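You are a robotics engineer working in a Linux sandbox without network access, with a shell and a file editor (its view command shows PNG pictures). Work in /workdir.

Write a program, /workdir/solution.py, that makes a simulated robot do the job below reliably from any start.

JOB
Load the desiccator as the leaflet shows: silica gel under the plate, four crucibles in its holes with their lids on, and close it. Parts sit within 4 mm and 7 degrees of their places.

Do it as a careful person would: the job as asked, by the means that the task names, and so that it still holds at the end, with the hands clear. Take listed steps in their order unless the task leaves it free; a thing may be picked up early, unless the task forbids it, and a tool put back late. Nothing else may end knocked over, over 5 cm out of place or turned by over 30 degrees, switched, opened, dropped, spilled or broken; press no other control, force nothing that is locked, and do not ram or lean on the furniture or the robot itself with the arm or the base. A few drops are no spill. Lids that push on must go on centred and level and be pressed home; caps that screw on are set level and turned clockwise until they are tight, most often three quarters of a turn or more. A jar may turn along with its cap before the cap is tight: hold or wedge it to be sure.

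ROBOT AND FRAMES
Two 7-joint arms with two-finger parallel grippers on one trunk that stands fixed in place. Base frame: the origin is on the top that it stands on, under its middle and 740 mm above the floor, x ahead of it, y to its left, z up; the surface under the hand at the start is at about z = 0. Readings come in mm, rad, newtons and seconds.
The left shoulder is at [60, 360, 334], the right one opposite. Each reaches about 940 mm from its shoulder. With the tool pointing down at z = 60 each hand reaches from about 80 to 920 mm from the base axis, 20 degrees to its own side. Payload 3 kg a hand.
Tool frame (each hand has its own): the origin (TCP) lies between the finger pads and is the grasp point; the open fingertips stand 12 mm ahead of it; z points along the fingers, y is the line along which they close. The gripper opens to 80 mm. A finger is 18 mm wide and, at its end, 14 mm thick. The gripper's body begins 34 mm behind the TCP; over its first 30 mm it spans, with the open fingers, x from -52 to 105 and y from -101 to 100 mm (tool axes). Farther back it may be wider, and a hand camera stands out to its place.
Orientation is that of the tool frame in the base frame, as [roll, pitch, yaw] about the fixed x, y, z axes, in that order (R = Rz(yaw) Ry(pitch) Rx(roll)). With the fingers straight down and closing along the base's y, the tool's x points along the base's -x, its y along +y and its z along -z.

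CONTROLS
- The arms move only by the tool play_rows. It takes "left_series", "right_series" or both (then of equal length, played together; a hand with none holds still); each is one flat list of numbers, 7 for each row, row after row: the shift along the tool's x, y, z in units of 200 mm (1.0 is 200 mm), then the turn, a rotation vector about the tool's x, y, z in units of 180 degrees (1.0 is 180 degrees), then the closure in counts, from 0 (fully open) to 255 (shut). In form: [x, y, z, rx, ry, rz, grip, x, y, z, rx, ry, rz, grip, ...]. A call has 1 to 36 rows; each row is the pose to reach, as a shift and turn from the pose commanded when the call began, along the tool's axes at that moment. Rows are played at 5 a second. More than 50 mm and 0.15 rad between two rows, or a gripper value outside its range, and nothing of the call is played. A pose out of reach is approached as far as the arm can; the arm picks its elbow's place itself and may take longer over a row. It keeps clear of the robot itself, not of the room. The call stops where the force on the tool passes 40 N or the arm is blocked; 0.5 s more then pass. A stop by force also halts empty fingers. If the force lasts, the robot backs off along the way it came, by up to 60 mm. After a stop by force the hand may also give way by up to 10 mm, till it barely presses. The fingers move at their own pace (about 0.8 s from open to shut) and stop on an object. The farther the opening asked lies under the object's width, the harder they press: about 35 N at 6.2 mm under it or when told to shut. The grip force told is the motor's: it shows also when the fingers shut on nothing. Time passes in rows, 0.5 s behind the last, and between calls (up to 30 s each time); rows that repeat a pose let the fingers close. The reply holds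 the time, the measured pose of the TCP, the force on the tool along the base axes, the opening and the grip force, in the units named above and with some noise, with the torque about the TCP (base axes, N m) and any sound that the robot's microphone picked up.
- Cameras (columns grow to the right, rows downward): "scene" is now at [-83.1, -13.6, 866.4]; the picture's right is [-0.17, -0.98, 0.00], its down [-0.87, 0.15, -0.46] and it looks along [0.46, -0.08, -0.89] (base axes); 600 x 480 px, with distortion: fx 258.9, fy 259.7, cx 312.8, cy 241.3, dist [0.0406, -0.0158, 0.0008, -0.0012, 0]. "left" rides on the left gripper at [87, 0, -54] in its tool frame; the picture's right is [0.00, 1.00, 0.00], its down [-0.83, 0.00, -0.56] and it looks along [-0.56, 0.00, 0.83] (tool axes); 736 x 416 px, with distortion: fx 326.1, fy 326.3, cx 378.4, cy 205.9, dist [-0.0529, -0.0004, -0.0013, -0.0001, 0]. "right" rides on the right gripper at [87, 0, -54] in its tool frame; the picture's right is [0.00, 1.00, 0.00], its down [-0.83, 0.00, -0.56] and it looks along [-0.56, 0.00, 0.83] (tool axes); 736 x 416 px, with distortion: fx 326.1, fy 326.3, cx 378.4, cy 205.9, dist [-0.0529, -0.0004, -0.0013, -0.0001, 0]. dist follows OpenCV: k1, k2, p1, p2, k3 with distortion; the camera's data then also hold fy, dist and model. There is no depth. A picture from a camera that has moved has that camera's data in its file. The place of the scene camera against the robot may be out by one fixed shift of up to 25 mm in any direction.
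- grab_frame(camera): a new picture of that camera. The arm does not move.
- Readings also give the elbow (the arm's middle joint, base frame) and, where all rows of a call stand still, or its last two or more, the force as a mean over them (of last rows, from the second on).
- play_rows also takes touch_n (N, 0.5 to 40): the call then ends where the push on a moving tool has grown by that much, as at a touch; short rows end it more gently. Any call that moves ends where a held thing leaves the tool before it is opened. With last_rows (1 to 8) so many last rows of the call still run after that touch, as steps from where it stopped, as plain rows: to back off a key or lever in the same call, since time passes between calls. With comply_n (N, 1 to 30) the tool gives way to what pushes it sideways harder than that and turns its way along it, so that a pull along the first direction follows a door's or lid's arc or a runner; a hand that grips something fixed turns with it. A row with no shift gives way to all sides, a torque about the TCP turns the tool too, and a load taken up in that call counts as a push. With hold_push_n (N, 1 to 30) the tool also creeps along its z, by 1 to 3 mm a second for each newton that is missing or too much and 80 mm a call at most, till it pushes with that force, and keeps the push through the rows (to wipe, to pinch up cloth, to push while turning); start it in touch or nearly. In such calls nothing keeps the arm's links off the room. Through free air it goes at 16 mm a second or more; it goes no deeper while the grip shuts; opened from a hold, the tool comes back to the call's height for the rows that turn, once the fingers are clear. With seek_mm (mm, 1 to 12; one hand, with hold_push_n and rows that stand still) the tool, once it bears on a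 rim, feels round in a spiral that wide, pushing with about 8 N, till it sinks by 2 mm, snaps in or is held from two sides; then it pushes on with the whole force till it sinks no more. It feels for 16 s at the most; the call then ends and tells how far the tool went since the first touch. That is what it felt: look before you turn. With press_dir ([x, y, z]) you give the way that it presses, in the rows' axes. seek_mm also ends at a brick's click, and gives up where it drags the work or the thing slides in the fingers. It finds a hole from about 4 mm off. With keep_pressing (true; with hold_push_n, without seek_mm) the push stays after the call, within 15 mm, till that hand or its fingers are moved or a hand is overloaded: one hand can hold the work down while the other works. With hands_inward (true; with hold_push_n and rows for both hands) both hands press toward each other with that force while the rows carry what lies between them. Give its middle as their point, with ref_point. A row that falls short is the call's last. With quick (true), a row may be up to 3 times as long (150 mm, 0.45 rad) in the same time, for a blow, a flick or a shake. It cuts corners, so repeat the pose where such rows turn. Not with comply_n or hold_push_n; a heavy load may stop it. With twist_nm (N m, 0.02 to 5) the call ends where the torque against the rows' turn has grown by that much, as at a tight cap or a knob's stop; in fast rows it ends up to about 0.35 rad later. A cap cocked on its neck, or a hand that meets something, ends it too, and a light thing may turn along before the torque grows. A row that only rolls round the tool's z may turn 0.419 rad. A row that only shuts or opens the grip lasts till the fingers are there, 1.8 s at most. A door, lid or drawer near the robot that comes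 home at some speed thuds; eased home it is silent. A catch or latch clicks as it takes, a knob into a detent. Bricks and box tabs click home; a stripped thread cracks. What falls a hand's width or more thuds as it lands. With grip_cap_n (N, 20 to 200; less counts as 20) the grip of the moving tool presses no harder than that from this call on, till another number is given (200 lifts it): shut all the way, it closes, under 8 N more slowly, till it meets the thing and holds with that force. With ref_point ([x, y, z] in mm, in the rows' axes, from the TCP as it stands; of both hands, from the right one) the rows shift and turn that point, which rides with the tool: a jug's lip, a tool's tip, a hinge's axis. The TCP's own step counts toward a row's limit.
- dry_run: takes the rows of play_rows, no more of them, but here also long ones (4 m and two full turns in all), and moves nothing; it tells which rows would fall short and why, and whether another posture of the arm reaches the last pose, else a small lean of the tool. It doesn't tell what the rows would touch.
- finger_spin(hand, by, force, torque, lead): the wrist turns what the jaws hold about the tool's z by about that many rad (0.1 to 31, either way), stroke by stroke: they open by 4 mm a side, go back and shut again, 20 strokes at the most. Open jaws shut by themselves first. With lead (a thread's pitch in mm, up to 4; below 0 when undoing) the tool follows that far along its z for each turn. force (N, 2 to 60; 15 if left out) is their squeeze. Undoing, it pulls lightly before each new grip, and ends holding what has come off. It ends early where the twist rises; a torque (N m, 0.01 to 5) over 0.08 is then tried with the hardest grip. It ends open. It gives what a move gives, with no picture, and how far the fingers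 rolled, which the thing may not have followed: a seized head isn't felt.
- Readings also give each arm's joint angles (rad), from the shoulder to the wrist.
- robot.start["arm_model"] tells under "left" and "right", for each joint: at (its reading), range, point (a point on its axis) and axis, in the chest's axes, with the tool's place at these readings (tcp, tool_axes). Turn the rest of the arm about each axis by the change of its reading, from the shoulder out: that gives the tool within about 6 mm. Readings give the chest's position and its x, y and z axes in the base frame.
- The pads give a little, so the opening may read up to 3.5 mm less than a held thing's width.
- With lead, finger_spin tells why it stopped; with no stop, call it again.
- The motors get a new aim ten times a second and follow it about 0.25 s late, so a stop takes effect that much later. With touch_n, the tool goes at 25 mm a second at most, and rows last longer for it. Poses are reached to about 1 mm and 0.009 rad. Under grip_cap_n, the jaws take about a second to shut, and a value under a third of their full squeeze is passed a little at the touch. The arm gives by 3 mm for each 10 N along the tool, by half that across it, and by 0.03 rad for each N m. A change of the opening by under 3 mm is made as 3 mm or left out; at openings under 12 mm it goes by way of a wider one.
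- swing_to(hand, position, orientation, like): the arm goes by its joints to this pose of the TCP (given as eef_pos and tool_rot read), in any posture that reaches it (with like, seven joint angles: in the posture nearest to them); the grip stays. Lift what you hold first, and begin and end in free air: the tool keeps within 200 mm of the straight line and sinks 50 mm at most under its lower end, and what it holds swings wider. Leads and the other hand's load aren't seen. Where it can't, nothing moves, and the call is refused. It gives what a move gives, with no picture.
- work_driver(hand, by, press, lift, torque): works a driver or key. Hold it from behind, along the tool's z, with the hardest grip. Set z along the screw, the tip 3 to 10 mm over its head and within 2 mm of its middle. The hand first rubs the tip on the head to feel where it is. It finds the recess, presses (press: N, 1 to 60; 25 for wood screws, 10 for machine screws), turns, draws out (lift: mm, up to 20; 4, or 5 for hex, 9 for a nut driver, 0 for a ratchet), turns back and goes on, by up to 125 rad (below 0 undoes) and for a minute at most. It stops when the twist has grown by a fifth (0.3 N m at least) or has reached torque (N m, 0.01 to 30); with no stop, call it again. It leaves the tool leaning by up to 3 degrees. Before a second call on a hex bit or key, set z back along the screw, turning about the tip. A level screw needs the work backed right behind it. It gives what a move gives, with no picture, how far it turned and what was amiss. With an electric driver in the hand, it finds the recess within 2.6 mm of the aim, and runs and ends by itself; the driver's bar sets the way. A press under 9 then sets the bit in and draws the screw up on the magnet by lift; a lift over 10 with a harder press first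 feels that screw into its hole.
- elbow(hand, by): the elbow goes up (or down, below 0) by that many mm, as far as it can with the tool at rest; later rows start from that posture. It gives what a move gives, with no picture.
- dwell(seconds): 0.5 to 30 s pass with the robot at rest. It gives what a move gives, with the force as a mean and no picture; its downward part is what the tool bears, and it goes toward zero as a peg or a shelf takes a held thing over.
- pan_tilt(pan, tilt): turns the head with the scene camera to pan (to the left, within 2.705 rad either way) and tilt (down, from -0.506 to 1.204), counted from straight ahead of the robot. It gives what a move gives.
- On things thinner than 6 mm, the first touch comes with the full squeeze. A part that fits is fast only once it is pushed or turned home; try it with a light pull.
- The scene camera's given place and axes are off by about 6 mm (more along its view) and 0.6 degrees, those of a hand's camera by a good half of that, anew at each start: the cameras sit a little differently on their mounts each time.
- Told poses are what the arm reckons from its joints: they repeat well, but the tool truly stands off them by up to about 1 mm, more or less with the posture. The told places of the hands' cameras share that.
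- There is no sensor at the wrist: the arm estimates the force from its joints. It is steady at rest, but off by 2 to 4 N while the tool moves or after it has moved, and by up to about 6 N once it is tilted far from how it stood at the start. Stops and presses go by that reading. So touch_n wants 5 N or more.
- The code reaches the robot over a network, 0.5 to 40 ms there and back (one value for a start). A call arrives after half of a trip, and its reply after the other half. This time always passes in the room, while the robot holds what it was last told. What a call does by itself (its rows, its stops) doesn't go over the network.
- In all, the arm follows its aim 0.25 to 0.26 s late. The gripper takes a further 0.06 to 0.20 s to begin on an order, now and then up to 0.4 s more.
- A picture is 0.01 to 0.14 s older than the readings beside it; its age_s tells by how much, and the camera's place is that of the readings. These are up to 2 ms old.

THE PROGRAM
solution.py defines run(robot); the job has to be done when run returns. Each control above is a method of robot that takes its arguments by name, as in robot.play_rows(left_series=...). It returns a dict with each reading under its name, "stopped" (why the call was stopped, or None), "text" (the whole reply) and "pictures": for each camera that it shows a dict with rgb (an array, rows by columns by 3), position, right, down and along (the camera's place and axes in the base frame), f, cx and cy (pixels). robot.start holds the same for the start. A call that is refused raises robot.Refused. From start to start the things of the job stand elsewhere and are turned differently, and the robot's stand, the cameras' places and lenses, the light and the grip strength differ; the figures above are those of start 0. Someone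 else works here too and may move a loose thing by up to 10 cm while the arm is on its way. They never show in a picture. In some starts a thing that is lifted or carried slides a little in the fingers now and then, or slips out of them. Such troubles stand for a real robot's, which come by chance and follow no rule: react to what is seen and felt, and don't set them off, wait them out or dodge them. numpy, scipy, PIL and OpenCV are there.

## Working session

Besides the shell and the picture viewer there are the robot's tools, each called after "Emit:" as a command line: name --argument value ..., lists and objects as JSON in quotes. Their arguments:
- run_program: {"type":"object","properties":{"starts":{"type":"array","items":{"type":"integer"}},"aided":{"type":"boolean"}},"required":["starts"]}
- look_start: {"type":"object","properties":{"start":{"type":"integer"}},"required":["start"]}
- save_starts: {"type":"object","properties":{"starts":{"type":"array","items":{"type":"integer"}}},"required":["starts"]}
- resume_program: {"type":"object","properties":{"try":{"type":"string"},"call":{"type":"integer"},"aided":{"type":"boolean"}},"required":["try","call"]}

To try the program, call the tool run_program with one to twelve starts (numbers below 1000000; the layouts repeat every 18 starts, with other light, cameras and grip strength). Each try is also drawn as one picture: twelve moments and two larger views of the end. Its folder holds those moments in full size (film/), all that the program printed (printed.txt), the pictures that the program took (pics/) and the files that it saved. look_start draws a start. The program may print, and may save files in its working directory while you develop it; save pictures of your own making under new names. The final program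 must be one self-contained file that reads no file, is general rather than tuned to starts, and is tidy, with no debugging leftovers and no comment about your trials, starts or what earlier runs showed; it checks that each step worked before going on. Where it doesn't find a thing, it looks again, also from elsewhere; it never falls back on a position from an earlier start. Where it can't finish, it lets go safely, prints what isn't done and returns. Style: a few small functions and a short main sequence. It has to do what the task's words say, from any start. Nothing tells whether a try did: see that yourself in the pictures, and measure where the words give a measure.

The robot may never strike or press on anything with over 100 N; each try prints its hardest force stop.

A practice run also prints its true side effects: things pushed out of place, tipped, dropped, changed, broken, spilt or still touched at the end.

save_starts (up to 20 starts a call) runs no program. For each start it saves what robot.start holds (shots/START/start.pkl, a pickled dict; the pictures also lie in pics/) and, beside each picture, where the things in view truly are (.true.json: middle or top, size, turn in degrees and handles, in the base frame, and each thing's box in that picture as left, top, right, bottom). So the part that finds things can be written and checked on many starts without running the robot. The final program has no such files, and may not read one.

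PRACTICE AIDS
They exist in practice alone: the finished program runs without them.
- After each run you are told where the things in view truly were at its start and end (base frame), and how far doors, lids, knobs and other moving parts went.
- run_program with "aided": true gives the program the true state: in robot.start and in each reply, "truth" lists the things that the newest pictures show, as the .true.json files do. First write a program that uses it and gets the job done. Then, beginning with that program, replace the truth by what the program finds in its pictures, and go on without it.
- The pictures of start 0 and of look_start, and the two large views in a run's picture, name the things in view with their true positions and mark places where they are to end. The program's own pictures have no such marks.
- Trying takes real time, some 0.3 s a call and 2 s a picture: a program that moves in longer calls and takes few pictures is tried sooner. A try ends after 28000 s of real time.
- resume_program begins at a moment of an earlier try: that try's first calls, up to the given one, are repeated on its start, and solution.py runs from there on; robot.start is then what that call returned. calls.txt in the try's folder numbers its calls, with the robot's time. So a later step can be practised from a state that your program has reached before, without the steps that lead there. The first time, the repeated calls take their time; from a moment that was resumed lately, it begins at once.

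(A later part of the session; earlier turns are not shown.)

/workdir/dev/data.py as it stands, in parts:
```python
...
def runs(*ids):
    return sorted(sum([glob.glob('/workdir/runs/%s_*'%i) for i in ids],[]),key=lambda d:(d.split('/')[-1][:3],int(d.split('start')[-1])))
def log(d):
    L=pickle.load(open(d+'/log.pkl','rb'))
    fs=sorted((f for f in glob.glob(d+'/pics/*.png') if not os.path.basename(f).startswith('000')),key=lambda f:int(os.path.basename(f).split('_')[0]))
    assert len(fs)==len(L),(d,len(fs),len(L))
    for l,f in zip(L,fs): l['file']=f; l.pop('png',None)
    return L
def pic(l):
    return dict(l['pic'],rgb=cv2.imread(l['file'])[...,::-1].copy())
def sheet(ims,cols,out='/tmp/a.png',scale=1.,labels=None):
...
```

```bash
cd /workdir; cat dev/aided1.py; cat dev/data.py; cat dev/cam.py; cat dev/show.sh
```

```text
import time, pickle
KIND={'glass desiccator':'bowl','silica gel tin':'tin','porcelain plate':'plate','crucible':'crucible','crucible lid':'lid','desiccator lid':'cover'}
LOG = []
OUT = open('out.txt', 'w')
def P(*a): print(*a, file=OUT, flush=True)

def look(A, hand, tag):
    r = A.robot.grab_frame(camera=hand)
    pic = r['pictures'][hand]
    keep = {k: v for k, v in A.read.items() if k not in ('pictures', 'truth', 'arm_model')}
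    LOG.append(dict(tag=tag, hand=hand, pic={k: v for k, v in pic.items() if k != 'rgb'}, truth=r['truth'], read=keep))
    out = []
    for t in r['truth']:
        if t['name'] in KIND:
            k = KIND[t['name']]; th = Thing(k, np.array(t['centre'], float) - PARTS[k].height / 2 * UP); th.t = t
            out.append(th)
        if t['name'] == 'leaflet':
            a = np.radians(t['yaw'] + 90); A.leaflet = np.r_[np.array(t['centre'][:2]) - 96.5 * np.array([np.cos(a), np.sin(a)]), a]
    return out

def nearest(seen, kind, foot, within):
    c = [t for t in seen if t.kind == kind and np.linalg.norm(t.foot - foot) < within]
    return min(c, key=lambda t: np.linalg.norm(t.foot - foot)) if c else None

def survey(A, placed):
    things = []
    for hand, s in zip(HANDS, (1, -1)):
        for point, yaw in (((470, 300, 400), 0), ((420, 400, 400), -90), ((470, 300, 400), 180)):
            ways = [Way(pointing(np.radians(s * yaw + d)), np.array([point]) * [1., s, 1], abs(d) / 5) for d in (0, 15, -15, 30, -30)]
            A.reach({hand: 0}, ways, 30)
            for t in look(A, hand, 'survey'):
                if not nearest(things + placed, t.kind, t.foot, 15): things.append(t)
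    for t in things:
        if t.t['tilt'] > 10: P('   TIPPED', t.t)
        elif t.foot[2] < 2: t.foot[2] = 0
    A.things = things
    P('survey', ' '.join('%s(%d,%d)' % (t.kind[:2], *t.foot[:2]) for t in things))

def calibrate(A, bowl):
    for hand in HANDS[::-1]:
        for yaw in (180, 60, -60) if hand == 'left' else (180, -60, 60):
            A.reach({hand: 0}, [Way(pointing(np.radians(yaw + d)), bowl.foot[None] + 215 * UP, abs(d) / 5) for d in (0, 15, -15, 30, -30)], 30)
            b = nearest(look(A, hand, 'calib'), 'bowl', bowl.foot, 150)
            if np.linalg.norm(b.foot - bowl.foot) > 2: P('   BOWL MOVED', bowl.foot, b.foot)
            bowl.foot = b.foot

def holding(A, hand, part):
    return abs(A.read[hand + '_grip_width'] - part.width) < 5

def pick(A, kind, hands):
    part = PARTS[kind]; opening = min(80, part.width + 22)
    for _ in range(4):
        options = []
        for t in A.things:
            if t.kind == kind:
                c = A.cost(hands, grasp_ways(t), opening, [t])
                if c < np.inf: options.append((c, t))
                if c < 4: break
        if not options: raise Stuck('no way to a ' + kind)
        thing = min(options, key=lambda o: o[0])[1]
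        hand, way = A.reach(hands, grasp_ways(thing), opening, [thing])
        A.set_grip(hand, opening)
        point = way.points[-1].copy(); moved = False
        for tag, back in (('high', None), ('low', part.height - part.hold_z + 26)):
            if back: A.move(hand, point - back * way.axes[:, 2], way.axes)
            seen = look(A, hand, tag + ' ' + kind)
            now = nearest([s for s in seen if s.foot[2] < 3 and not nearest([t for t in A.things if t is not thing], s.kind, s.foot, 5)], kind, thing.foot, 130)
            if not now: P('   GONE', kind, tag); return None
            shift = now.foot - thing.foot; shift[2] = 0; thing.foot = thing.foot + shift; point += shift
            if np.linalg.norm(shift) > 8:
                P('   MOVED', kind, tag, shift, A.read['clock']); moved = True
                if back: A.move(hand, way.points[0], way.axes)
                break
        if moved: continue
        ok = A.move(hand, point, way.axes, step=5, touch_n=8)
        look(A, hand, 'open ' + kind)
        if not ok: P('   touch on the way down', A.read['stopped'], A.pose(hand)[0] - point)
        A.set_grip(hand, 0, grip_cap_n=30)
        w0 = A.read[hand + '_grip_width']
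        look(A, hand, 'shut ' + kind)
        A.things.remove(thing); A.level = way.axes.T @ UP
        foot = way.axes.T @ (thing.foot - A.pose(hand)[0])
        A.load = np.array([[*(foot + A.level * 10 + way.axes.T @ [np.cos(a), np.sin(a), 0] * max(0, part.radius - 22)), 22] for a in np.arange(8) * np.pi / 4])
        ok = A.move(hand, [point + 15 * UP, way.points[0]], way.axes)
        P(' %s %s %s l%d w%.1f>%.1f' % (kind, thing.foot[:2], hand[0], way.note, w0, A.read[hand + '_grip_width']), A.read['stopped'] or '', 't%.0f' % A.read['clock'])
        return hand, foot, way.note

def let_go(A):
    A.load, A.level = A.load[:0], None

def in_hand(A, hand, kind, foot, tag):
    seen = look(A, hand, tag + ' ' + kind)
    p, axes = A.pose(hand); t = nearest(seen, kind, p + axes @ foot, 40)
    if not t or not holding(A, hand, PARTS[kind]):
        P('   LOST', kind, tag, A.read[hand + '_grip_width'], p, [(s.foot, s.t['tilt']) for s in seen if s.kind == kind]); return seen, None
    f = axes.T @ (t.foot - p)
    if np.linalg.norm(f - foot) > 1.8 or t.t['tilt'] > 2: P('   SLID', kind, tag, f - foot, 'tilt', t.t['tilt'], 'w', A.read[hand + '_grip_width'])
    return seen, f

def put_ways(kind, foot, lean, seats, bowl):
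    ways = []
    for seat, yaw, cost in seats:
        over = bowl.foot if bowl else seat * [1, 1, 0]
        axes = pointing(yaw, np.radians(lean)); end = seat - axes @ foot
        if kind == 'tin' and bowl: end[2] = 61
        top = over + (135 if bowl else 100) * UP - axes @ foot
        mid = np.array([*end[:2], top[2] - 25])
        ways.append(Way(axes, np.array([top, mid, (mid + end) / 2, end]), cost, seat))
    return ways

def put(A, hand, kind, foot, lean, seats, bowl):
    part = PARTS[kind]; ways = put_ways(kind, foot, lean, seats, bowl)
    try: hand, way = A.reach({hand: 0}, ways, part.width + 10, [bowl])
    except Stuck:
        if holding(A, hand, part): raise
        P('   LOST in swing', A.read['stopped'], A.pose(hand)[0]); look(A, hand, 'lost ' + kind); return False
    seat = way.note
    seen, foot = in_hand(A, hand, kind, foot, 'inspect' if bowl else 'over')
    if foot is None: return False
    if bowl:
        b = nearest(seen, 'bowl', bowl.foot, 150)
        if b and np.linalg.norm(b.foot - bowl.foot) > 2: P('   BOWL MOVED', bowl.foot, b.foot); seat = seat + b.foot - bowl.foot; bowl.foot = b.foot
    end = seat - way.axes @ foot
    if kind == 'tin' and bowl: end[2] = 61
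    A.move(hand, [[*end[:2], way.points[1, 2]], end + 14 * UP], way.axes)
    seen, foot = in_hand(A, hand, kind, foot, 'near' if bowl else 'nearbench')
    if foot is None: A.move(hand, way.points[1], way.axes); return False
    end = seat - way.axes @ foot
    if kind == 'tin' and bowl: end[2] = 61
    if A.move(hand, [end + 10 * UP, end + 3 * UP], way.axes, step=3, touch_n=6): A.move(hand, end, way.axes, step=1, touch_n=6)
    dz = A.pose(hand)[0][2] - end[2]
    look(A, hand, 'down ' + kind)
    if A.read['stopped']: P('     touch')
    A.set_grip(hand, part.width + {'crucible': 5.5, 'tin': 12}.get(kind, 15)); let_go(A)
    A.move(hand, [A.pose(hand)[0] + 30 * UP, way.points[1], way.points[0] + 20 * UP], way.axes)
    seen = look(A, hand, ('check ' if bowl else 'checkbench ') + kind)
    t = nearest(seen, kind, seat, 25)
    b = bowl and nearest(seen, 'bowl', bowl.foot, 150)
    if b and np.linalg.norm(b.foot - bowl.foot) > .5: P('   BOWL SHIFTED', bowl.foot, b.foot); bowl.foot = b.foot
    P('     -> dz %.1f' % dz, t and (t.foot - seat).round(1).tolist(), t and t.t['tilt'])
    return t

def free_spots(A):
    g = np.array([(x, y, 20.) for x in range(200, 640, 40) for y in range(-400, 401, 40)])
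    room = np.minimum(A.room_gaps(g), post_gaps(g, KEEP_OUT) - 40)
    cost = np.maximum(130 - room, 0) / 10 + np.linalg.norm(g[:, :2] - [400, 50], axis=1) / 100
    return [(g[i] * [1, 1, 0], y, cost[i]) for i in np.argsort(cost)[:5] for y in YAWS[::2]]

def job(robot):
    A = Arms(robot); placed = []; call = A.call
    def logged(c, **k):
        try: r = call(c, **k)
        except robot.Refused as e: P('   refused', c, np.array(k.get('like', 0)).round(2).tolist(), A.joints('left').round(2).tolist(), A.joints('right').round(2).tolist()); raise
        if r['stopped'] and 'as was asked' not in r['stopped']: P('   STOP', c, r['stopped'][:90], A.pose(A.active)[0], r['clock'])
        return r
    A.call = logged
    for h in HANDS:
        A.grip[h] = 160
        p, axes = A.pose(h); A.move(h, [p[0], p[1], 450], axes, step=40)
    for h in HANDS: A.swing(h, REST)
    look(A, 'scene', 'scene'); A.leaflet = None
    survey(A, placed)
    bowl = next(t for t in A.things if t.kind == 'bowl')
    calibrate(A, bowl)
    for n, kind in enumerate(STEPS):
        for attempt in range(5):
            seat, yaws = bowl.foot * [1, 1, 0] + PARTS[kind].seat_z * UP, [(y, 0) for y in YAWS]
            if kind in ('crucible', 'lid'):
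                a = np.radians(placed[1].t['yaw'] + 45 + 90 * ((n - 2) % 4))
                seat[:2] = placed[1].foot[:2] + 47 * np.array([np.cos(a), np.sin(a)])
                yaws = [(a + f + d, abs(d) * 20) for f in (0, np.pi) for d in (0,)]
            seats = [(seat, y, c) for y, c in yaws]
            pc = {h: A.cost({h: 0}, put_ways(kind, (PARTS[kind].hold_z + 3) * UP, 0, seats, bowl), 50, [bowl]) for h in HANDS}
            hands = {h: min(pc[h] - min(pc.values()), 8) for h in HANDS}
            got = pick(A, kind, hands)
            if got:
                hand, foot, lean = got
                if lean or hands[hand] >= 8:
                    t = put(A, hand, kind, foot, lean, free_spots(A), None)
                    if t: t.foot[2] = 0; A.things.append(t); continue
                else:
                    t = put(A, hand, kind, foot, 0, seats, bowl)
                    if t: placed.append(t); break
            let_go(A); time.sleep(0)
            survey(A, placed); bowl = next(t for t in A.things if t.kind == 'bowl')
            bad = [t for t in A.things if t.t['tilt'] > 10 or t.foot[2] > 3]
            if bad:
                for t in bad:
                    for y in (0, 120, -120):
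                        try: A.reach({'left': 0, 'right': 0}, [Way(pointing(np.radians(y + d)), t.foot[None] + 150 * UP, abs(d) / 5) for d in (0, 15, -15, 30, -30)], 30); look(A, A.active, 'tipped ' + t.kind)
                        except Stuck: pass
                raise Stuck('tipped')
        else: raise Stuck(kind)
    A.park(); look(A, 'scene', 'scene')

def run(robot):
    np.set_printoptions(precision=1, suppress=True, linewidth=170)
    t0 = time.time()
    try: job(robot)
    except Stuck as e: P('STUCK', e)
    finally: pickle.dump(LOG, open('log.pkl', 'wb')); P('real %.0f' % (time.time() - t0))
import pickle,glob,os,numpy as np,cv2
KIND={'glass desiccator':'bowl','silica gel tin':'tin','porcelain plate':'plate','crucible':'crucible','crucible lid':'lid','desiccator lid':'cover','leaflet':'leaflet'}
def runs(*ids):
    return sorted(sum([glob.glob('/workdir/runs/%s_*'%i) for i in ids],[]),key=lambda d:(d.split('/')[-1][:3],int(d.split('start')[-1])))
def log(d):
    L=pickle.load(open(d+'/log.pkl','rb'))
    fs=sorted((f for f in glob.glob(d+'/pics/*.png') if not os.path.basename(f).startswith('000')),key=lambda f:int(os.path.basename(f).split('_')[0]))
    assert len(fs)==len(L),(d,len(fs),len(L))
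    for l,f in zip(L,fs): l['file']=f; l.pop('png',None)
    return L
def pic(l):
    return dict(l['pic'],rgb=cv2.imread(l['file'])[...,::-1].copy())
def sheet(ims,cols,out='/tmp/a.png',scale=1.,labels=None):
    ims=[cv2.resize(i,None,fx=scale,fy=scale,interpolation=cv2.INTER_AREA if scale<1 else cv2.INTER_CUBIC) if scale!=1 else i.copy() for i in ims]
    h=max(i.shape[0] for i in ims); w=max(i.shape[1] for i in ims)
    M=np.zeros((h*((len(ims)+cols-1)//cols),w*cols,3),np.uint8)
    for k,i in enumerate(ims):
        if i.ndim==2: i=np.dstack([i]*3)
        i=np.ascontiguousarray(i)
        if labels: cv2.putText(i,str(labels[k]),(2,11),0,.38,(255,255,0),1)
        M[k//cols*h:k//cols*h+i.shape[0],k%cols*w:k%cols*w+i.shape[1]]=i
    cv2.imwrite(out,M[...,::-1])
import numpy as np, cv2, json
from PIL import Image
class Cam:
    def __init__(s, d, rgb=None):
        s.p=np.array(d['position'],float); R=np.array([d['right'],d['down'],d['along']],float).T
        u,_,vt=np.linalg.svd(R); s.R=u@vt
        s.K=np.array([[d['f'],0,d['cx']],[0,d['fy'],d['cy']],[0,0,1.]]); s.dist=np.array(d['dist'],float)
        s.rgb=d.get('rgb') if rgb is None else rgb
    def proj(s,P):
        c=(np.asarray(P,float)-s.p)@s.R; x=c[...,0]/c[...,2]; y=c[...,1]/c[...,2]
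        k1,k2,p1,p2,k3=s.dist; r=x*x+y*y; g=1+k1*r+k2*r*r+k3*r**3
        return np.stack([s.K[0,0]*(x*g+2*p1*x*y+p2*(r+2*x*x))+s.K[0,2], s.K[1,1]*(y*g+p1*(r+2*y*y)+2*p2*x*y)+s.K[1,2]],-1)
    def ray(s,uv):
        n=cv2.undistortPoints(np.asarray(uv,float).reshape(-1,1,2),s.K,s.dist).reshape(-1,2)
        return np.c_[n,np.ones(len(n))]@s.R.T
    def at(s,uv,z):
        d=s.ray(uv); return s.p+d*((z-s.p[2])/d[:,2])[:,None]
def load(f):
    return Cam(json.load(open(f[:-4]+'.json')), np.array(Image.open(f).convert('RGB')))
def tri(obs):
    A=np.zeros((3,3)); b=np.zeros(3)
    for c,uv in obs:
        d=c.ray(uv)[0]; d/=np.linalg.norm(d); M=np.eye(3)-np.outer(d,d); A+=M; b+=M@c.p
    return np.linalg.solve(A,b)
def circ(c,r,z,n=90):
    a=np.linspace(0,2*np.pi,n,endpoint=False); return np.c_[c[0]+r*np.cos(a),c[1]+r*np.sin(a),np.full(n,z)]
def draw(cam, curves, scale=2, crop=None):
    im=cv2.resize(cam.rgb,None,fx=scale,fy=scale,interpolation=cv2.INTER_CUBIC)
    for P,col in curves:
        ok=((P-cam.p)@cam.R)[:,2]>10
        for u in cam.proj(P[ok]):
            if abs(u).max()<3000: cv2.circle(im,tuple(int(v) for v in np.round((u+.5)*scale-.5)),1,col,-1)
    if crop: im=im[crop[1]*scale:crop[3]*scale,crop[0]*scale:crop[2]*scale]
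    return im
for d in /workdir/runs/$1_*; do echo == $(basename $d); grep -v -E '^     -> dz -?[01]\.[0-9] \[-?[01]\.[0-9], -?[01]\.[0-9], -?0\.[0-9]\] [01]$|^survey|^ [a-z]+ \[.* l0 w[0-9.]+>[0-9.]+  t[0-9]+$' $d/out.txt | cut -c1-220; done
```

```bash
cd /workdir; python -c "
import sys; sys.path.insert(0,'dev')
from data import *
d='runs/012_start0'; L=log(d)
print([ (i,l['tag'],l['hand'][0]) for i,l in enumerate(L)][:30])
S=[l for l in L if l['tag']=='survey']
sheet([pic(l)['rgb'] for l in S],2,'/tmp/a.png',1.0)
for t in S[0]['truth']: print(t)
"; ls shots | head -30; ls shots/* | head -20
```

```text
[(0, 'scene', 's'), (1, 'survey', 'l'), (2, 'survey', 'l'), (3, 'survey', 'l'), (4, 'survey', 'r'), (5, 'survey', 'r'), (6, 'survey', 'r'), (7, 'calib', 'r'), (8, 'calib', 'r'), (9, 'calib', 'r'), (10, 'calib', 'l'), (11, 'calib', 'l'), (12, 'calib', 'l'), (13, 'high tin', 'l'), (14, 'low tin', 'l'), (15, 'high tin', 'l'), (16, 'low tin', 'l'), (17, 'open tin', 'l'), (18, 'shut tin', 'l'), (19, 'over tin', 'l'), (20, 'nearbench tin', 'l'), (21, 'down tin', 'l'), (22, 'checkbench tin', 'l'), (23, 'high tin', 'l'), (24, 'low tin', 'l'), (25, 'open tin', 'l'), (26, 'shut tin', 'l'), (27, 'inspect tin', 'l'), (28, 'near tin', 'l'), (29, 'down tin', 'l')]
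{'name': 'glass desiccator', 'centre': [354.0, -130.0, 46.0], 'size': [186.0, 186.0, 92.0], 'yaw': 90.0, 'tilt': 0, 'foot_top_z': [0.0, 92.0]}
{'name': 'silica gel tin', 'centre': [500.0, -183.0, 12.0], 'size': [58.0, 58.0, 23.0], 'yaw': -169.0, 'tilt': 0, 'foot_top_z': [0.0, 23.0]}
{'name': 'porcelain plate', 'centre': [409.0, 69.0, 24.0], 'size': [148.0, 148.0, 47.0], 'yaw': 16.0, 'tilt': 0, 'foot_top_z': [0.0, 47.0]}
{'name': 'crucible', 'centre': [465.0, 332.0, 19.0], 'size': [39.0, 39.0, 37.0], 'yaw': -85.0, 'tilt': 0, 'foot_top_z': [0.0, 37.0]}
{'name': 'crucible lid', 'centre': [98.0, -243.0, 12.0], 'size': [44.0, 44.0, 24.0], 'yaw': -106.0, 'tilt': 0, 'foot_top_z': [0.0, 24.0]}
{'name': 'crucible', 'centre': [182.0, -22.0, 19.0], 'size': [39.0, 39.0, 37.0], 'yaw': 146.0, 'tilt': 0, 'foot_top_z': [0.0, 37.0]}
{'name': 'crucible lid', 'centre': [181.0, -153.0, 12.0], 'size': [44.0, 44.0, 24.0], 'yaw': 132.0, 'tilt': 0, 'foot_top_z': [0.0, 24.0]}
{'name': 'crucible', 'centre': [696.0, 93.0, 19.0], 'size': [39.0, 39.0, 37.0], 'yaw': -38.0, 'tilt': 0, 'foot_top_z': [0.0, 37.0]}
{'name': 'crucible lid', 'centre': [417.0, -547.0, 12.0], 'size': [44.0, 44.0, 24.0], 'yaw': 61.0, 'tilt': 0, 'foot_top_z': [0.0, 24.0]}
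{'name': 'crucible', 'centre': [390.0, 217.0, 19.0], 'size': [39.0, 39.0, 37.0], 'yaw': 111.0, 'tilt': 0, 'foot_top_z': [0.0, 37.0]}
{'name': 'desiccator lid', 'centre': [401.0, -343.0, 38.0], 'size': [184.0, 184.0, 75.0], 'yaw': 82.0, 'tilt': 0, 'foot_top_z': [0.0, 75.0]}
0
1
10
11
12
13
14
15
16
17
2
3
4
5
6
7
8
9
shots/0:
pics
start.pkl

shots/1:
pics
start.pkl

shots/10:
pics
start.pkl

shots/11:
pics
start.pkl

shots/12:
pics
start.pkl
```

View /tmp/a.png

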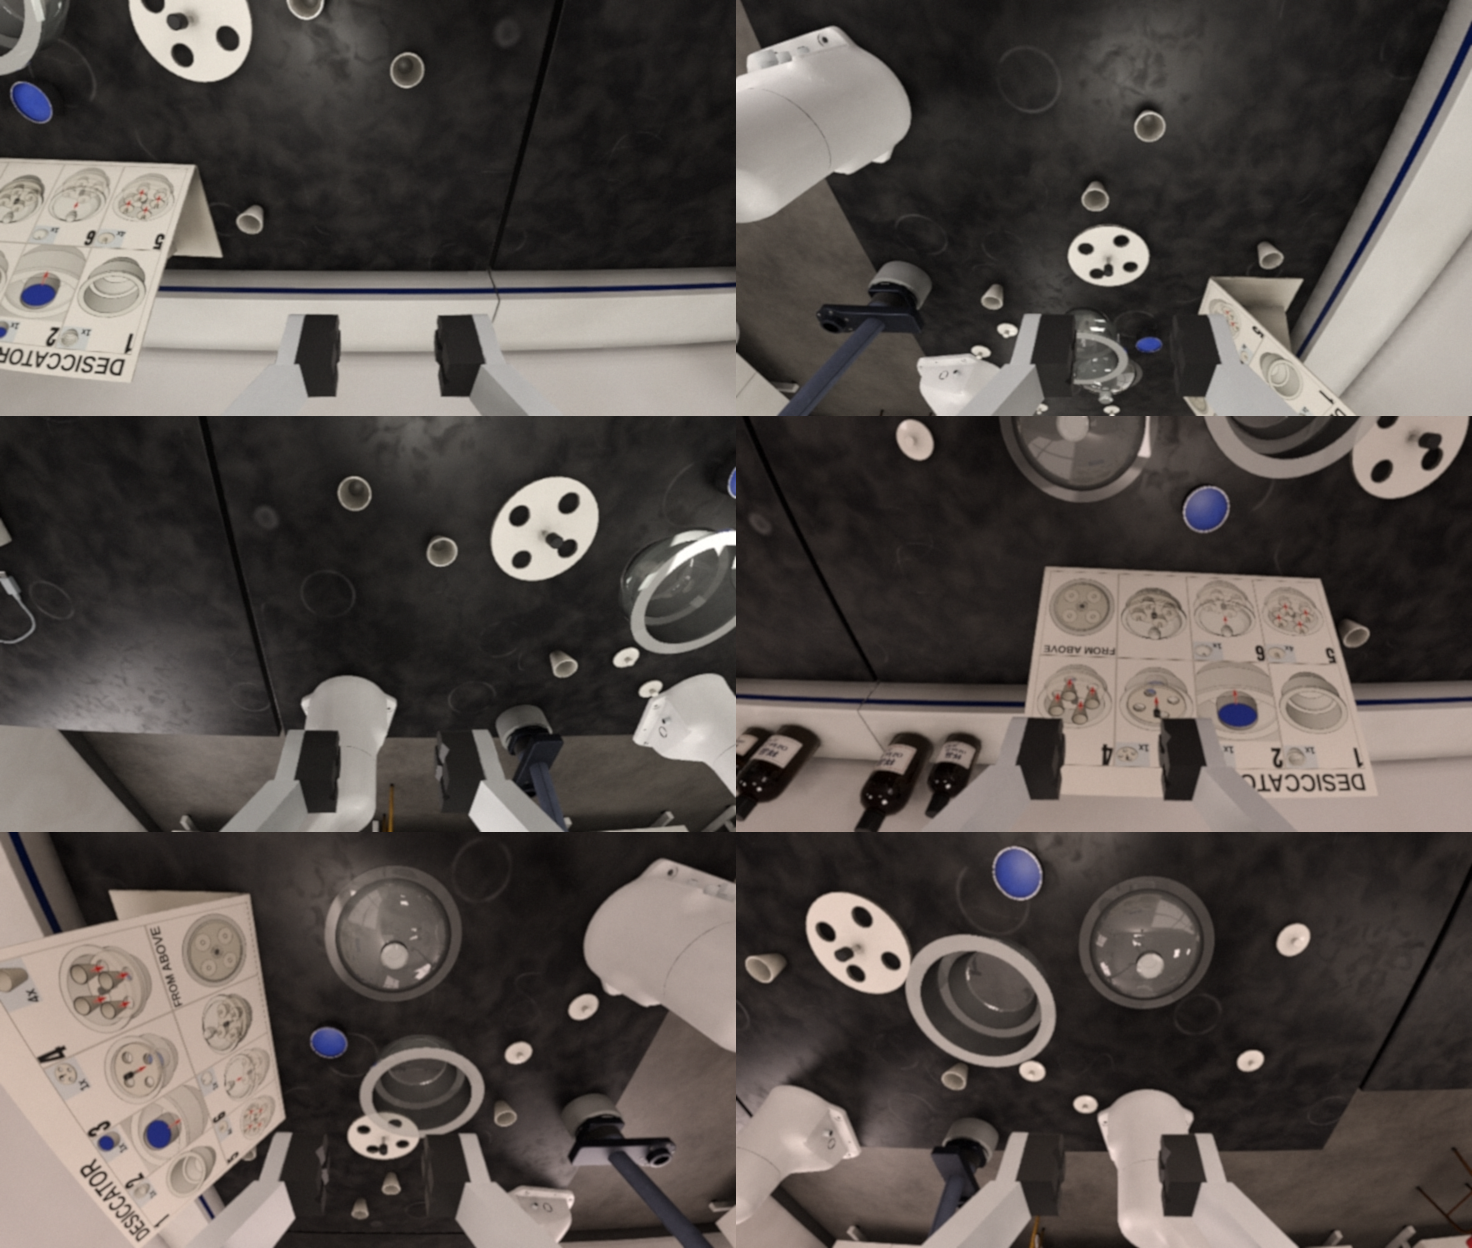

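```bash
cd /workdir; python -c "
import sys; sys.path.insert(0,'dev')
from data import *
ims=[];lab=[]
for d in runs('011','012','014'):
    try: L=log(d)
    except Exception as e: print(d,e); continue
    S=[l for l in L if l['tag']=='survey']
    ims.append(pic(S[5])['rgb']); lab.append(d[-11:])
print(len(ims))
sheet(ims,4,'/tmp/a.png',.55,lab)
"
```

```text
20
```

View /tmp/a.png

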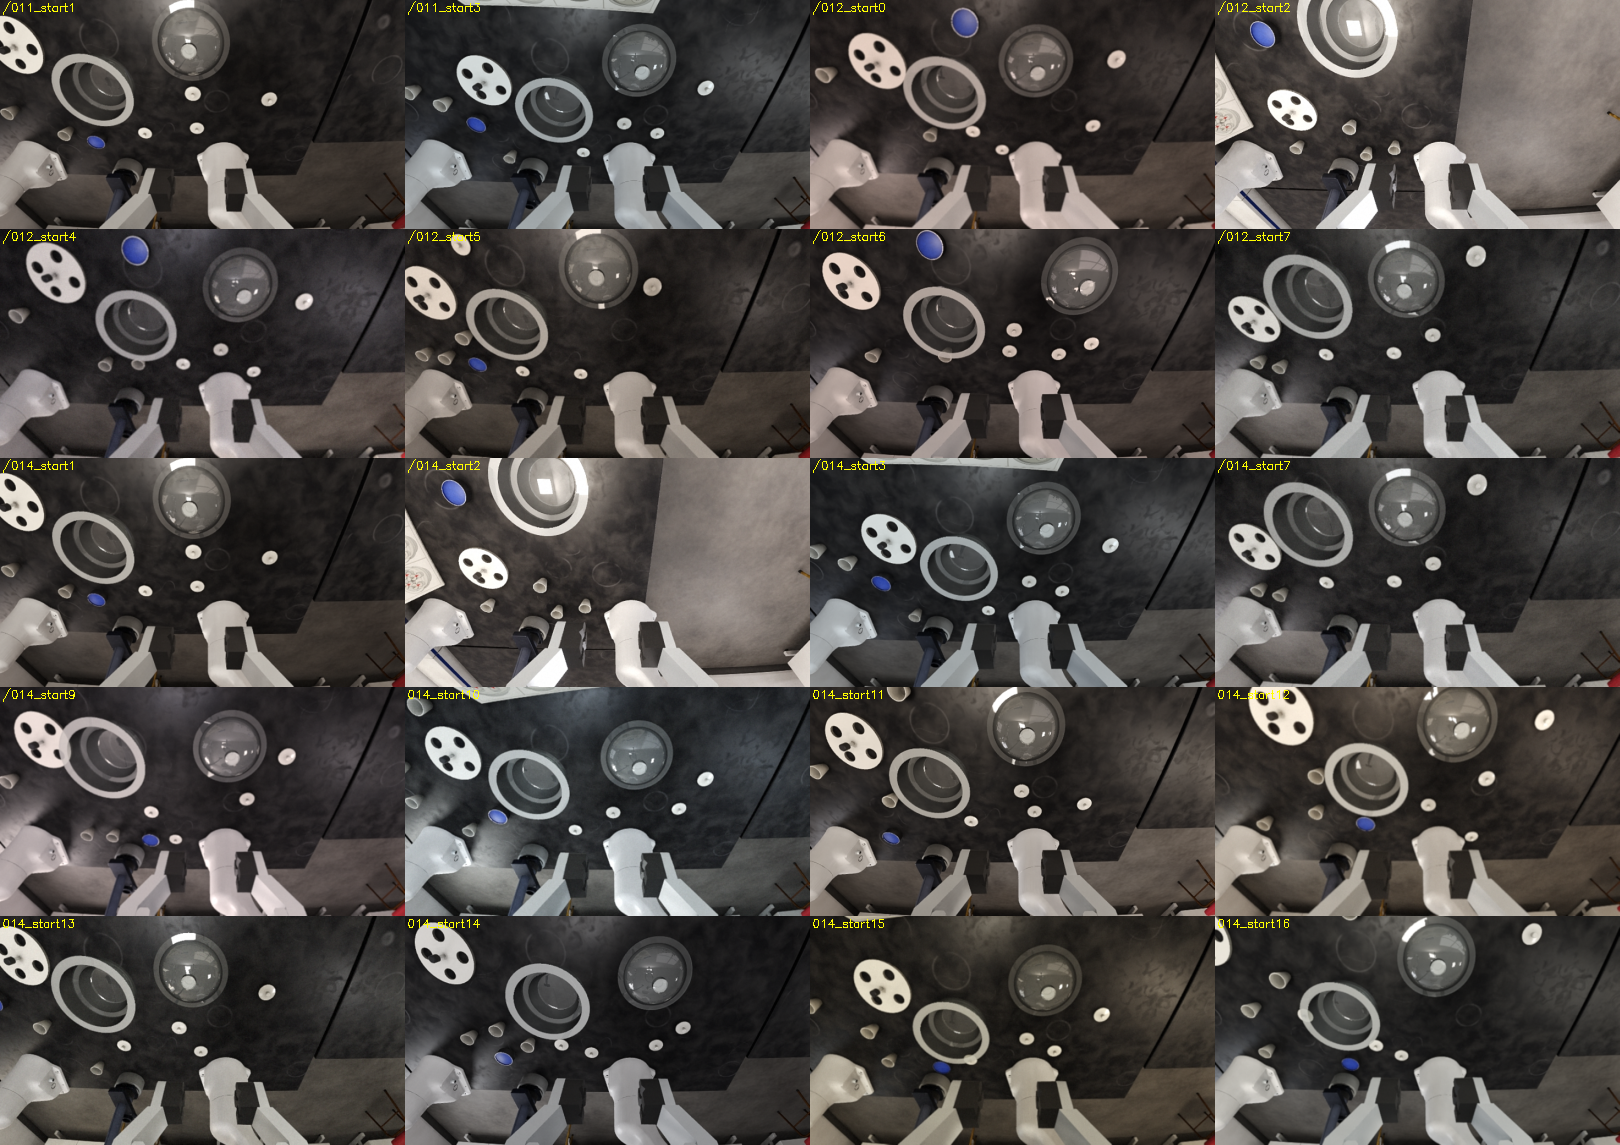

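```bash
cd /workdir; python -c "
import sys; sys.path.insert(0,'dev')
from data import *
L=log('runs/014_start11')
ims=[];lab=[]
for k in ('tin','plate','crucible','lid','cover'):
    for tag in ('high','inspect','check'):
        l=[l for l in L if l['tag']==tag+' '+k]
        l=l[min(2,len(l)-1)] if k in('crucible','lid') else l[-1]
        ims.append(pic(l)['rgb'][:,80:680]); lab.append(l['tag'])
sheet(ims,3,'/tmp/a.png',.85,lab)
"
```

```text
Traceback (most recent call last):
  File "<string>", line 9, in <module>
    l=l[min(2,len(l)-1)] if k in('crucible','lid') else l[-1]
                                                        ~^^^^
IndexError: list index out of range
```

View /tmp/a.png

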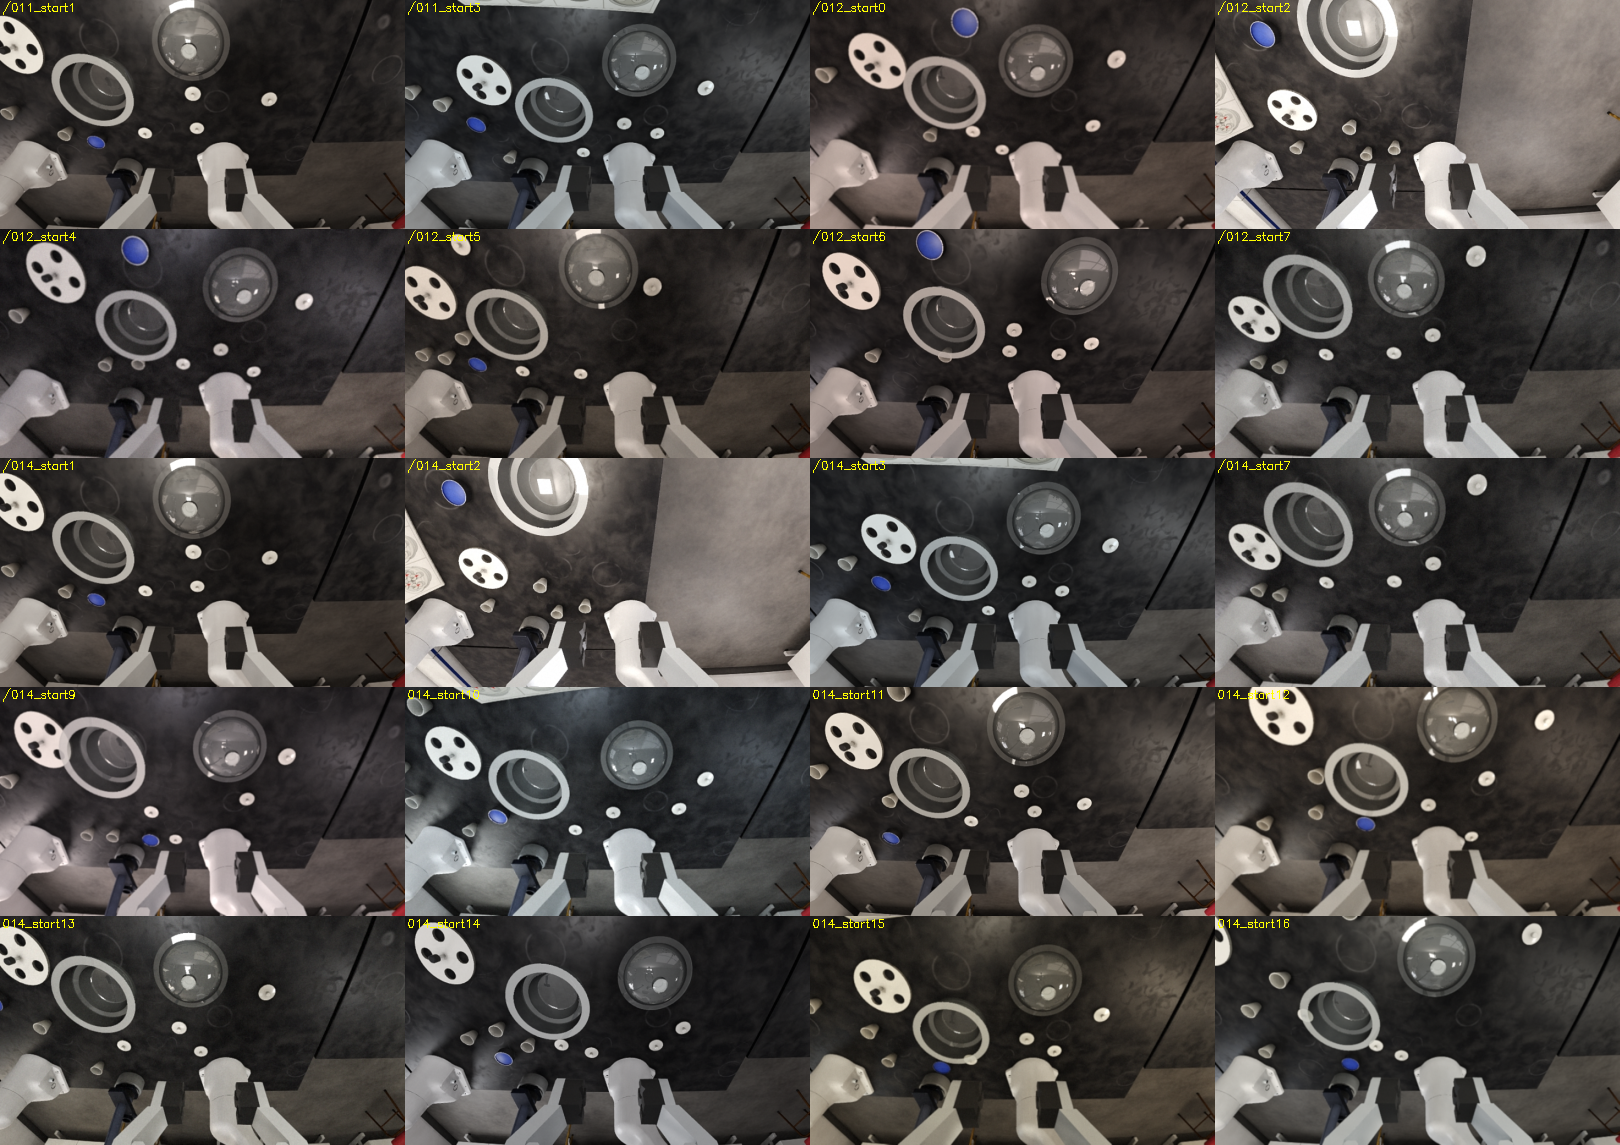

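```bash
cd /workdir; python -c "
import sys; sys.path.insert(0,'dev')
from data import *
for d in runs('011','012','014'):
    L=log(d); print(d,len(L),L[-2]['tag'],open(d+'/out.txt').read().strip().split('\n')[-2][:80])
L=log('runs/014_start13')
ims=[];lab=[]
for k in ('tin','plate','crucible','lid','cover'):
    for tag in ('high','inspect','check'):
        l=[l for l in L if l['tag']==tag+' '+k]
        l=l[min(2,len(l)-1)] if k in('crucible','lid') else l[-1]
        ims.append(pic(l)['rgb'][:,80:680]); lab.append(l['tag'])
sheet(ims,3,'/tmp/b.png',.85,lab)
"
```

```text
Traceback (most recent call last):
  File "<string>", line 5, in <module>
    L=log(d); print(d,len(L),L[-2]['tag'],open(d+'/out.txt').read().strip().split('\n')[-2][:80])
                                          ~~~~^^^^^^^^^^^^^^
FileNotFoundError: [Errno 2] No such file or directory: '/workdir/runs/011_start1/out.txt'
```

```bash
cd /workdir; python -c "
import sys; sys.path.insert(0,'dev')
from data import *
for d in runs('011','012','014'):
    L=log(d); print(d,len(L),L[-2]['tag'])
L=log('runs/014_start13')
ims=[];lab=[]
for k in ('tin','plate','crucible','lid','cover'):
    for tag in ('high','inspect','check'):
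        l=[l for l in L if l['tag']==tag+' '+k]
        l=l[min(2,len(l)-1)] if k in('crucible','lid') else l[-1]
        ims.append(pic(l)['rgb'][:,80:680]); lab.append(l['tag'])
sheet(ims,3,'/tmp/b.png',.85,lab)
"
```

```text
/workdir/runs/011_start1 99 open lid
/workdir/runs/011_start3 36 open crucible
/workdir/runs/012_start0 120 check cover
/workdir/runs/012_start2 45 down crucible
/workdir/runs/012_start4 110 check cover
/workdir/runs/012_start5 118 check cover
/workdir/runs/012_start6 91 open lid
/workdir/runs/012_start7 24 survey
/workdir/runs/014_start1 81 open lid
/workdir/runs/014_start2 110 check cover
/workdir/runs/014_start3 55 open crucible
/workdir/runs/014_start7 113 check cover
/workdir/runs/014_start9 126 check cover
/workdir/runs/014_start10 121 check cover
/workdir/runs/014_start11 81 open lid
/workdir/runs/014_start12 92 open lid
/workdir/runs/014_start13 110 check cover
/workdir/runs/014_start14 83 open lid
/workdir/runs/014_start15 49 open crucible
/workdir/runs/014_start16 129 check cover
```

View /tmp/b.png

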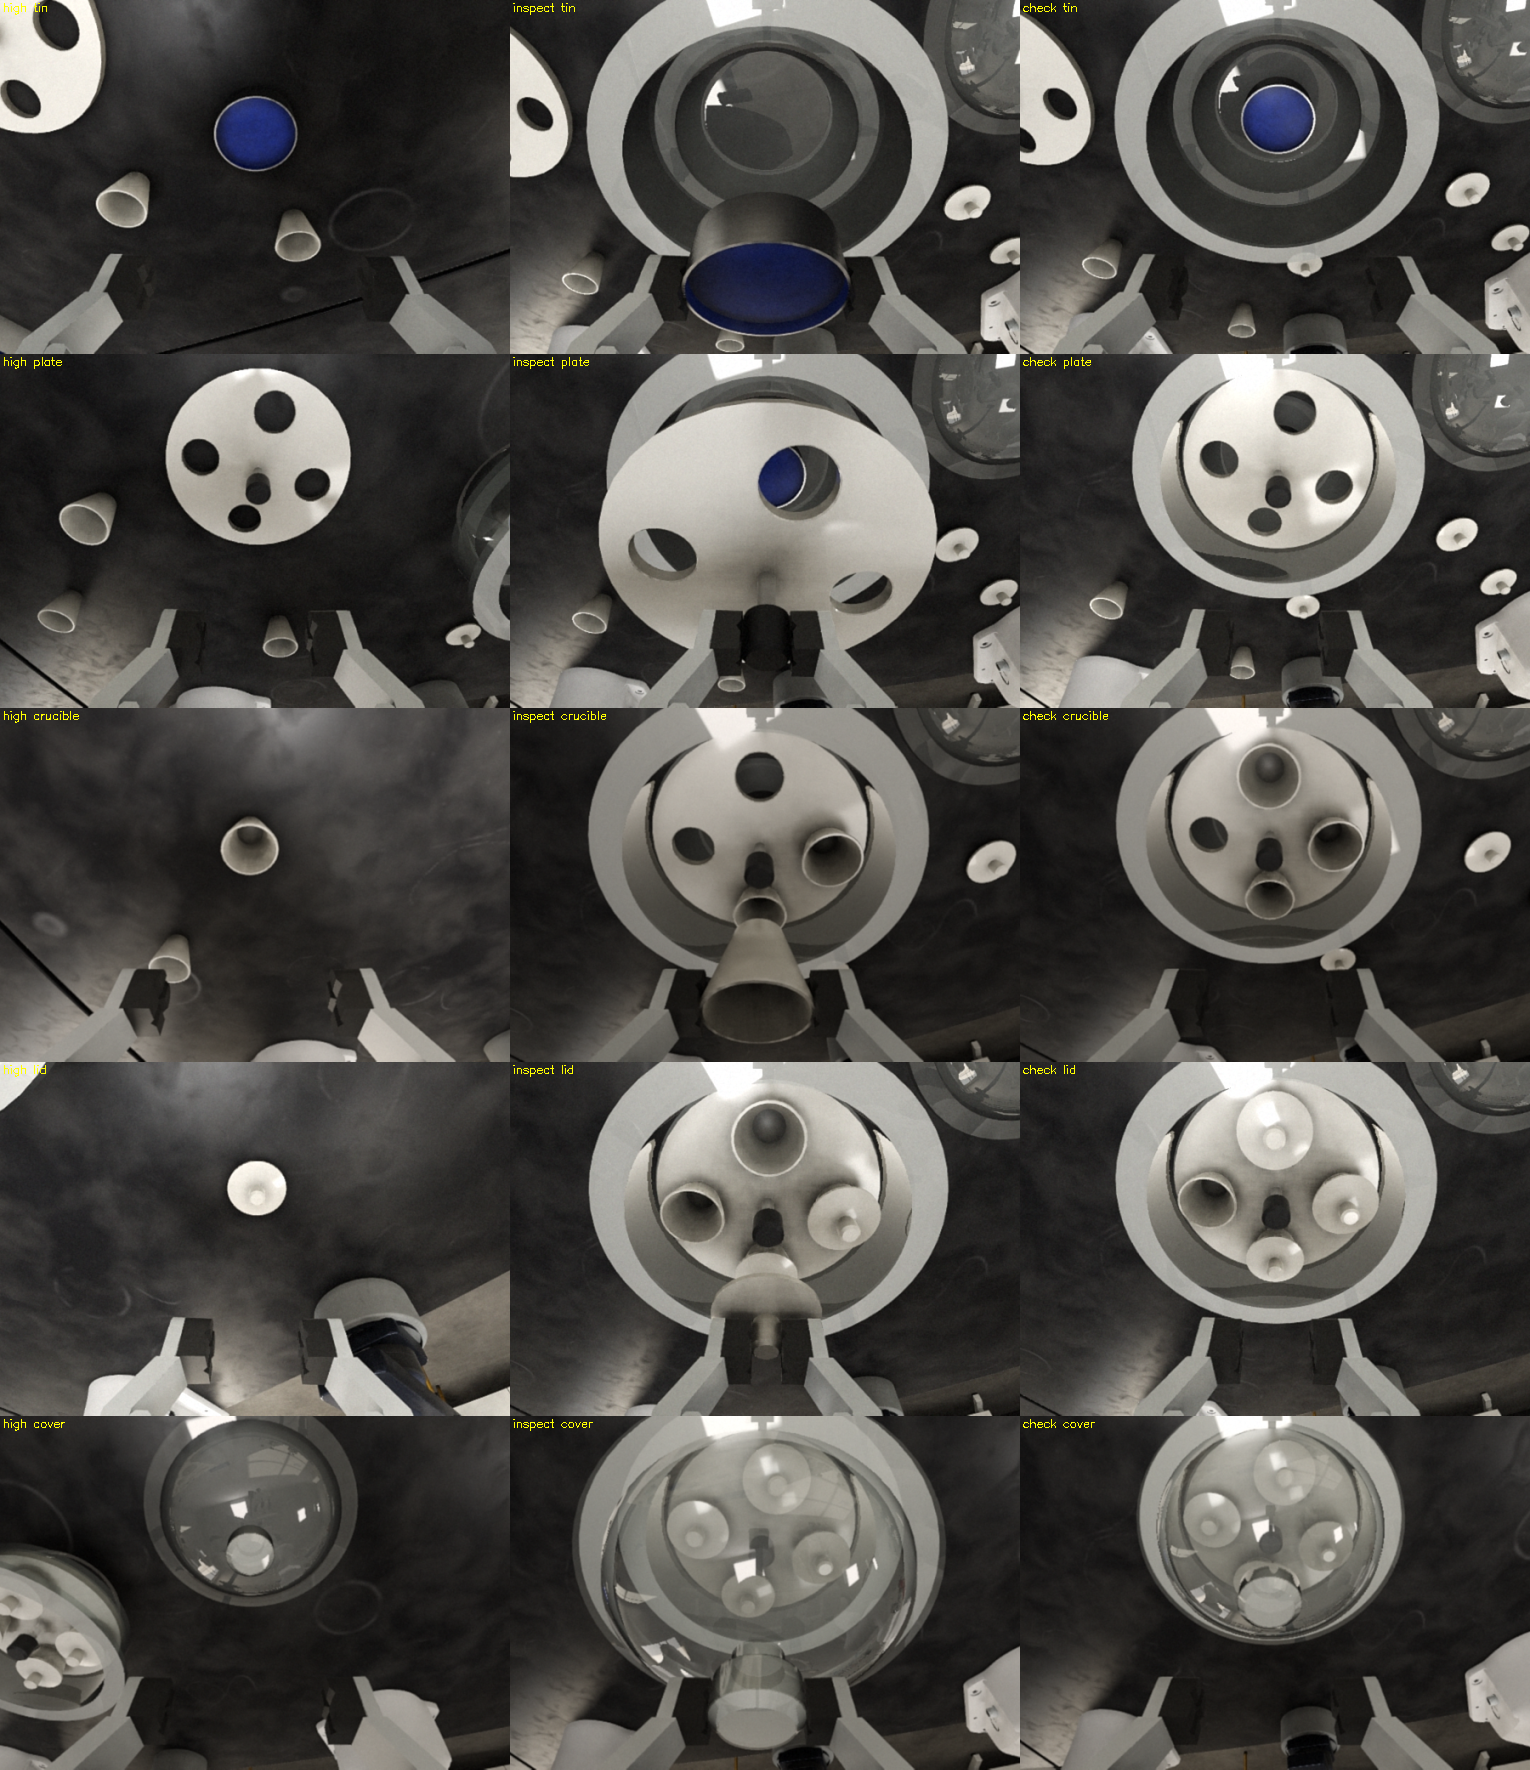

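```bash
cd /workdir; for s in 1 3 11 12 14 15; do echo == $s; tail -n 5 runs/014_start$s/out.txt | cut -c1-200; done
```

```text
== 1
 lid [ 304. -482.] r l0 w10.8>10.8  t287
   refused swing_to [0.11, 0.03, -0.28, 2.59, -1.63, 0.08, -0.58] [0.76, -0.29, -0.77, 1.9, 0.22, 1.31, -0.01] [0.14, 0.28, -0.75, 2.61, -2.62, -0.38, 0.22]
   refused swing_to [-0.3, 0.13, 0.08, 2.52, -1.67, 0.01, 0.55] [0.76, -0.29, -0.77, 1.9, 0.22, 1.31, -0.01] [0.14, 0.28, -0.75, 2.61, -2.62, -0.38, 0.22]
STUCK no arm gets there
real 298
== 3
 crucible [296. 198.] l l0 w38.4>38.4  t223
   refused swing_to [1.39, 0.02, -0.69, 2.6, -1.44, 0.13, 0.83] [1.24, 0.28, -0.77, 2.55, -2.66, -0.43, 0.31] [0.75, -0.28, -0.76, 1.9, 0.22, 1.31, -0.01]
   refused swing_to [1.32, 0.02, -0.6, 2.57, -1.4, 0.17, 0.31] [1.24, 0.28, -0.77, 2.55, -2.66, -0.43, 0.31] [0.75, -0.28, -0.76, 1.9, 0.22, 1.31, -0.01]
STUCK no arm gets there
real 215
== 11
 lid [ 237. -509.] r l0 w10.9>10.9  t275
   refused swing_to [0.46, -0.08, -0.69, 2.69, -1.37, 0.27, -0.61] [0.78, -0.29, -0.78, 1.9, 0.21, 1.31, -0.01] [0.08, 0.21, -0.97, 2.75, -2.55, -0.32, 0.38]
   refused swing_to [0.13, -0.11, -0.88, 2.86, -1.57, 0.13, 1.08] [0.78, -0.29, -0.78, 1.9, 0.21, 1.31, -0.01] [0.08, 0.21, -0.97, 2.75, -2.55, -0.32, 0.38]
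STUCK no arm gets there
real 288
== 12
 lid [ 315. -482.] r l0 w10.9>10.9  t322
   refused swing_to [-1.27, -0.09, 0.98, 2.65, 1.61, 0.17, -3.06] [0.74, -0.28, -0.75, 1.9, 0.23, 1.31, -0.02] [-1.1, 0.31, 0.81, 2.58, 2.54, -0.4, -2.91]
   refused swing_to [-1.0, -0.11, 0.93, 2.69, 1.62, 0.18, -1.96] [0.74, -0.28, -0.75, 1.9, 0.23, 1.31, -0.02] [-1.1, 0.31, 0.81, 2.58, 2.54, -0.4, -2.91]
STUCK no arm gets there
real 347
== 14
 lid [ 257. -511.] r l0 w10.8>10.8  t309
   refused swing_to [0.2, -0.04, -0.93, 2.73, -1.88, 0.07, -0.23] [0.75, -0.28, -0.76, 1.9, 0.22, 1.31, -0.02] [0.13, 0.26, -0.96, 2.7, -2.51, -0.36, 0.68]
   refused swing_to [-0.32, -0.17, -0.52, 2.79, -1.56, 0.16, -0.13] [0.75, -0.28, -0.76, 1.9, 0.22, 1.31, -0.02] [0.13, 0.26, -0.96, 2.7, -2.51, -0.36, 0.68]
STUCK no arm gets there
real 323
== 15
 crucible [132. 120.] l l0 w38.1>38.1  t190
   refused swing_to [1.82, -0.03, -0.86, 2.76, -1.86, -0.0, -0.42] [2.15, 0.24, -1.03, 2.69, -2.58, -0.39, 0.61] [0.75, -0.28, -0.76, 1.9, 0.22, 1.31, -0.02]
   refused swing_to [1.93, -0.11, -0.84, 2.61, -1.45, 0.31, 0.68] [2.15, 0.24, -1.03, 2.69, -2.58, -0.39, 0.61] [0.75, -0.28, -0.76, 1.9, 0.22, 1.31, -0.02]
STUCK no arm gets there
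real 187
```

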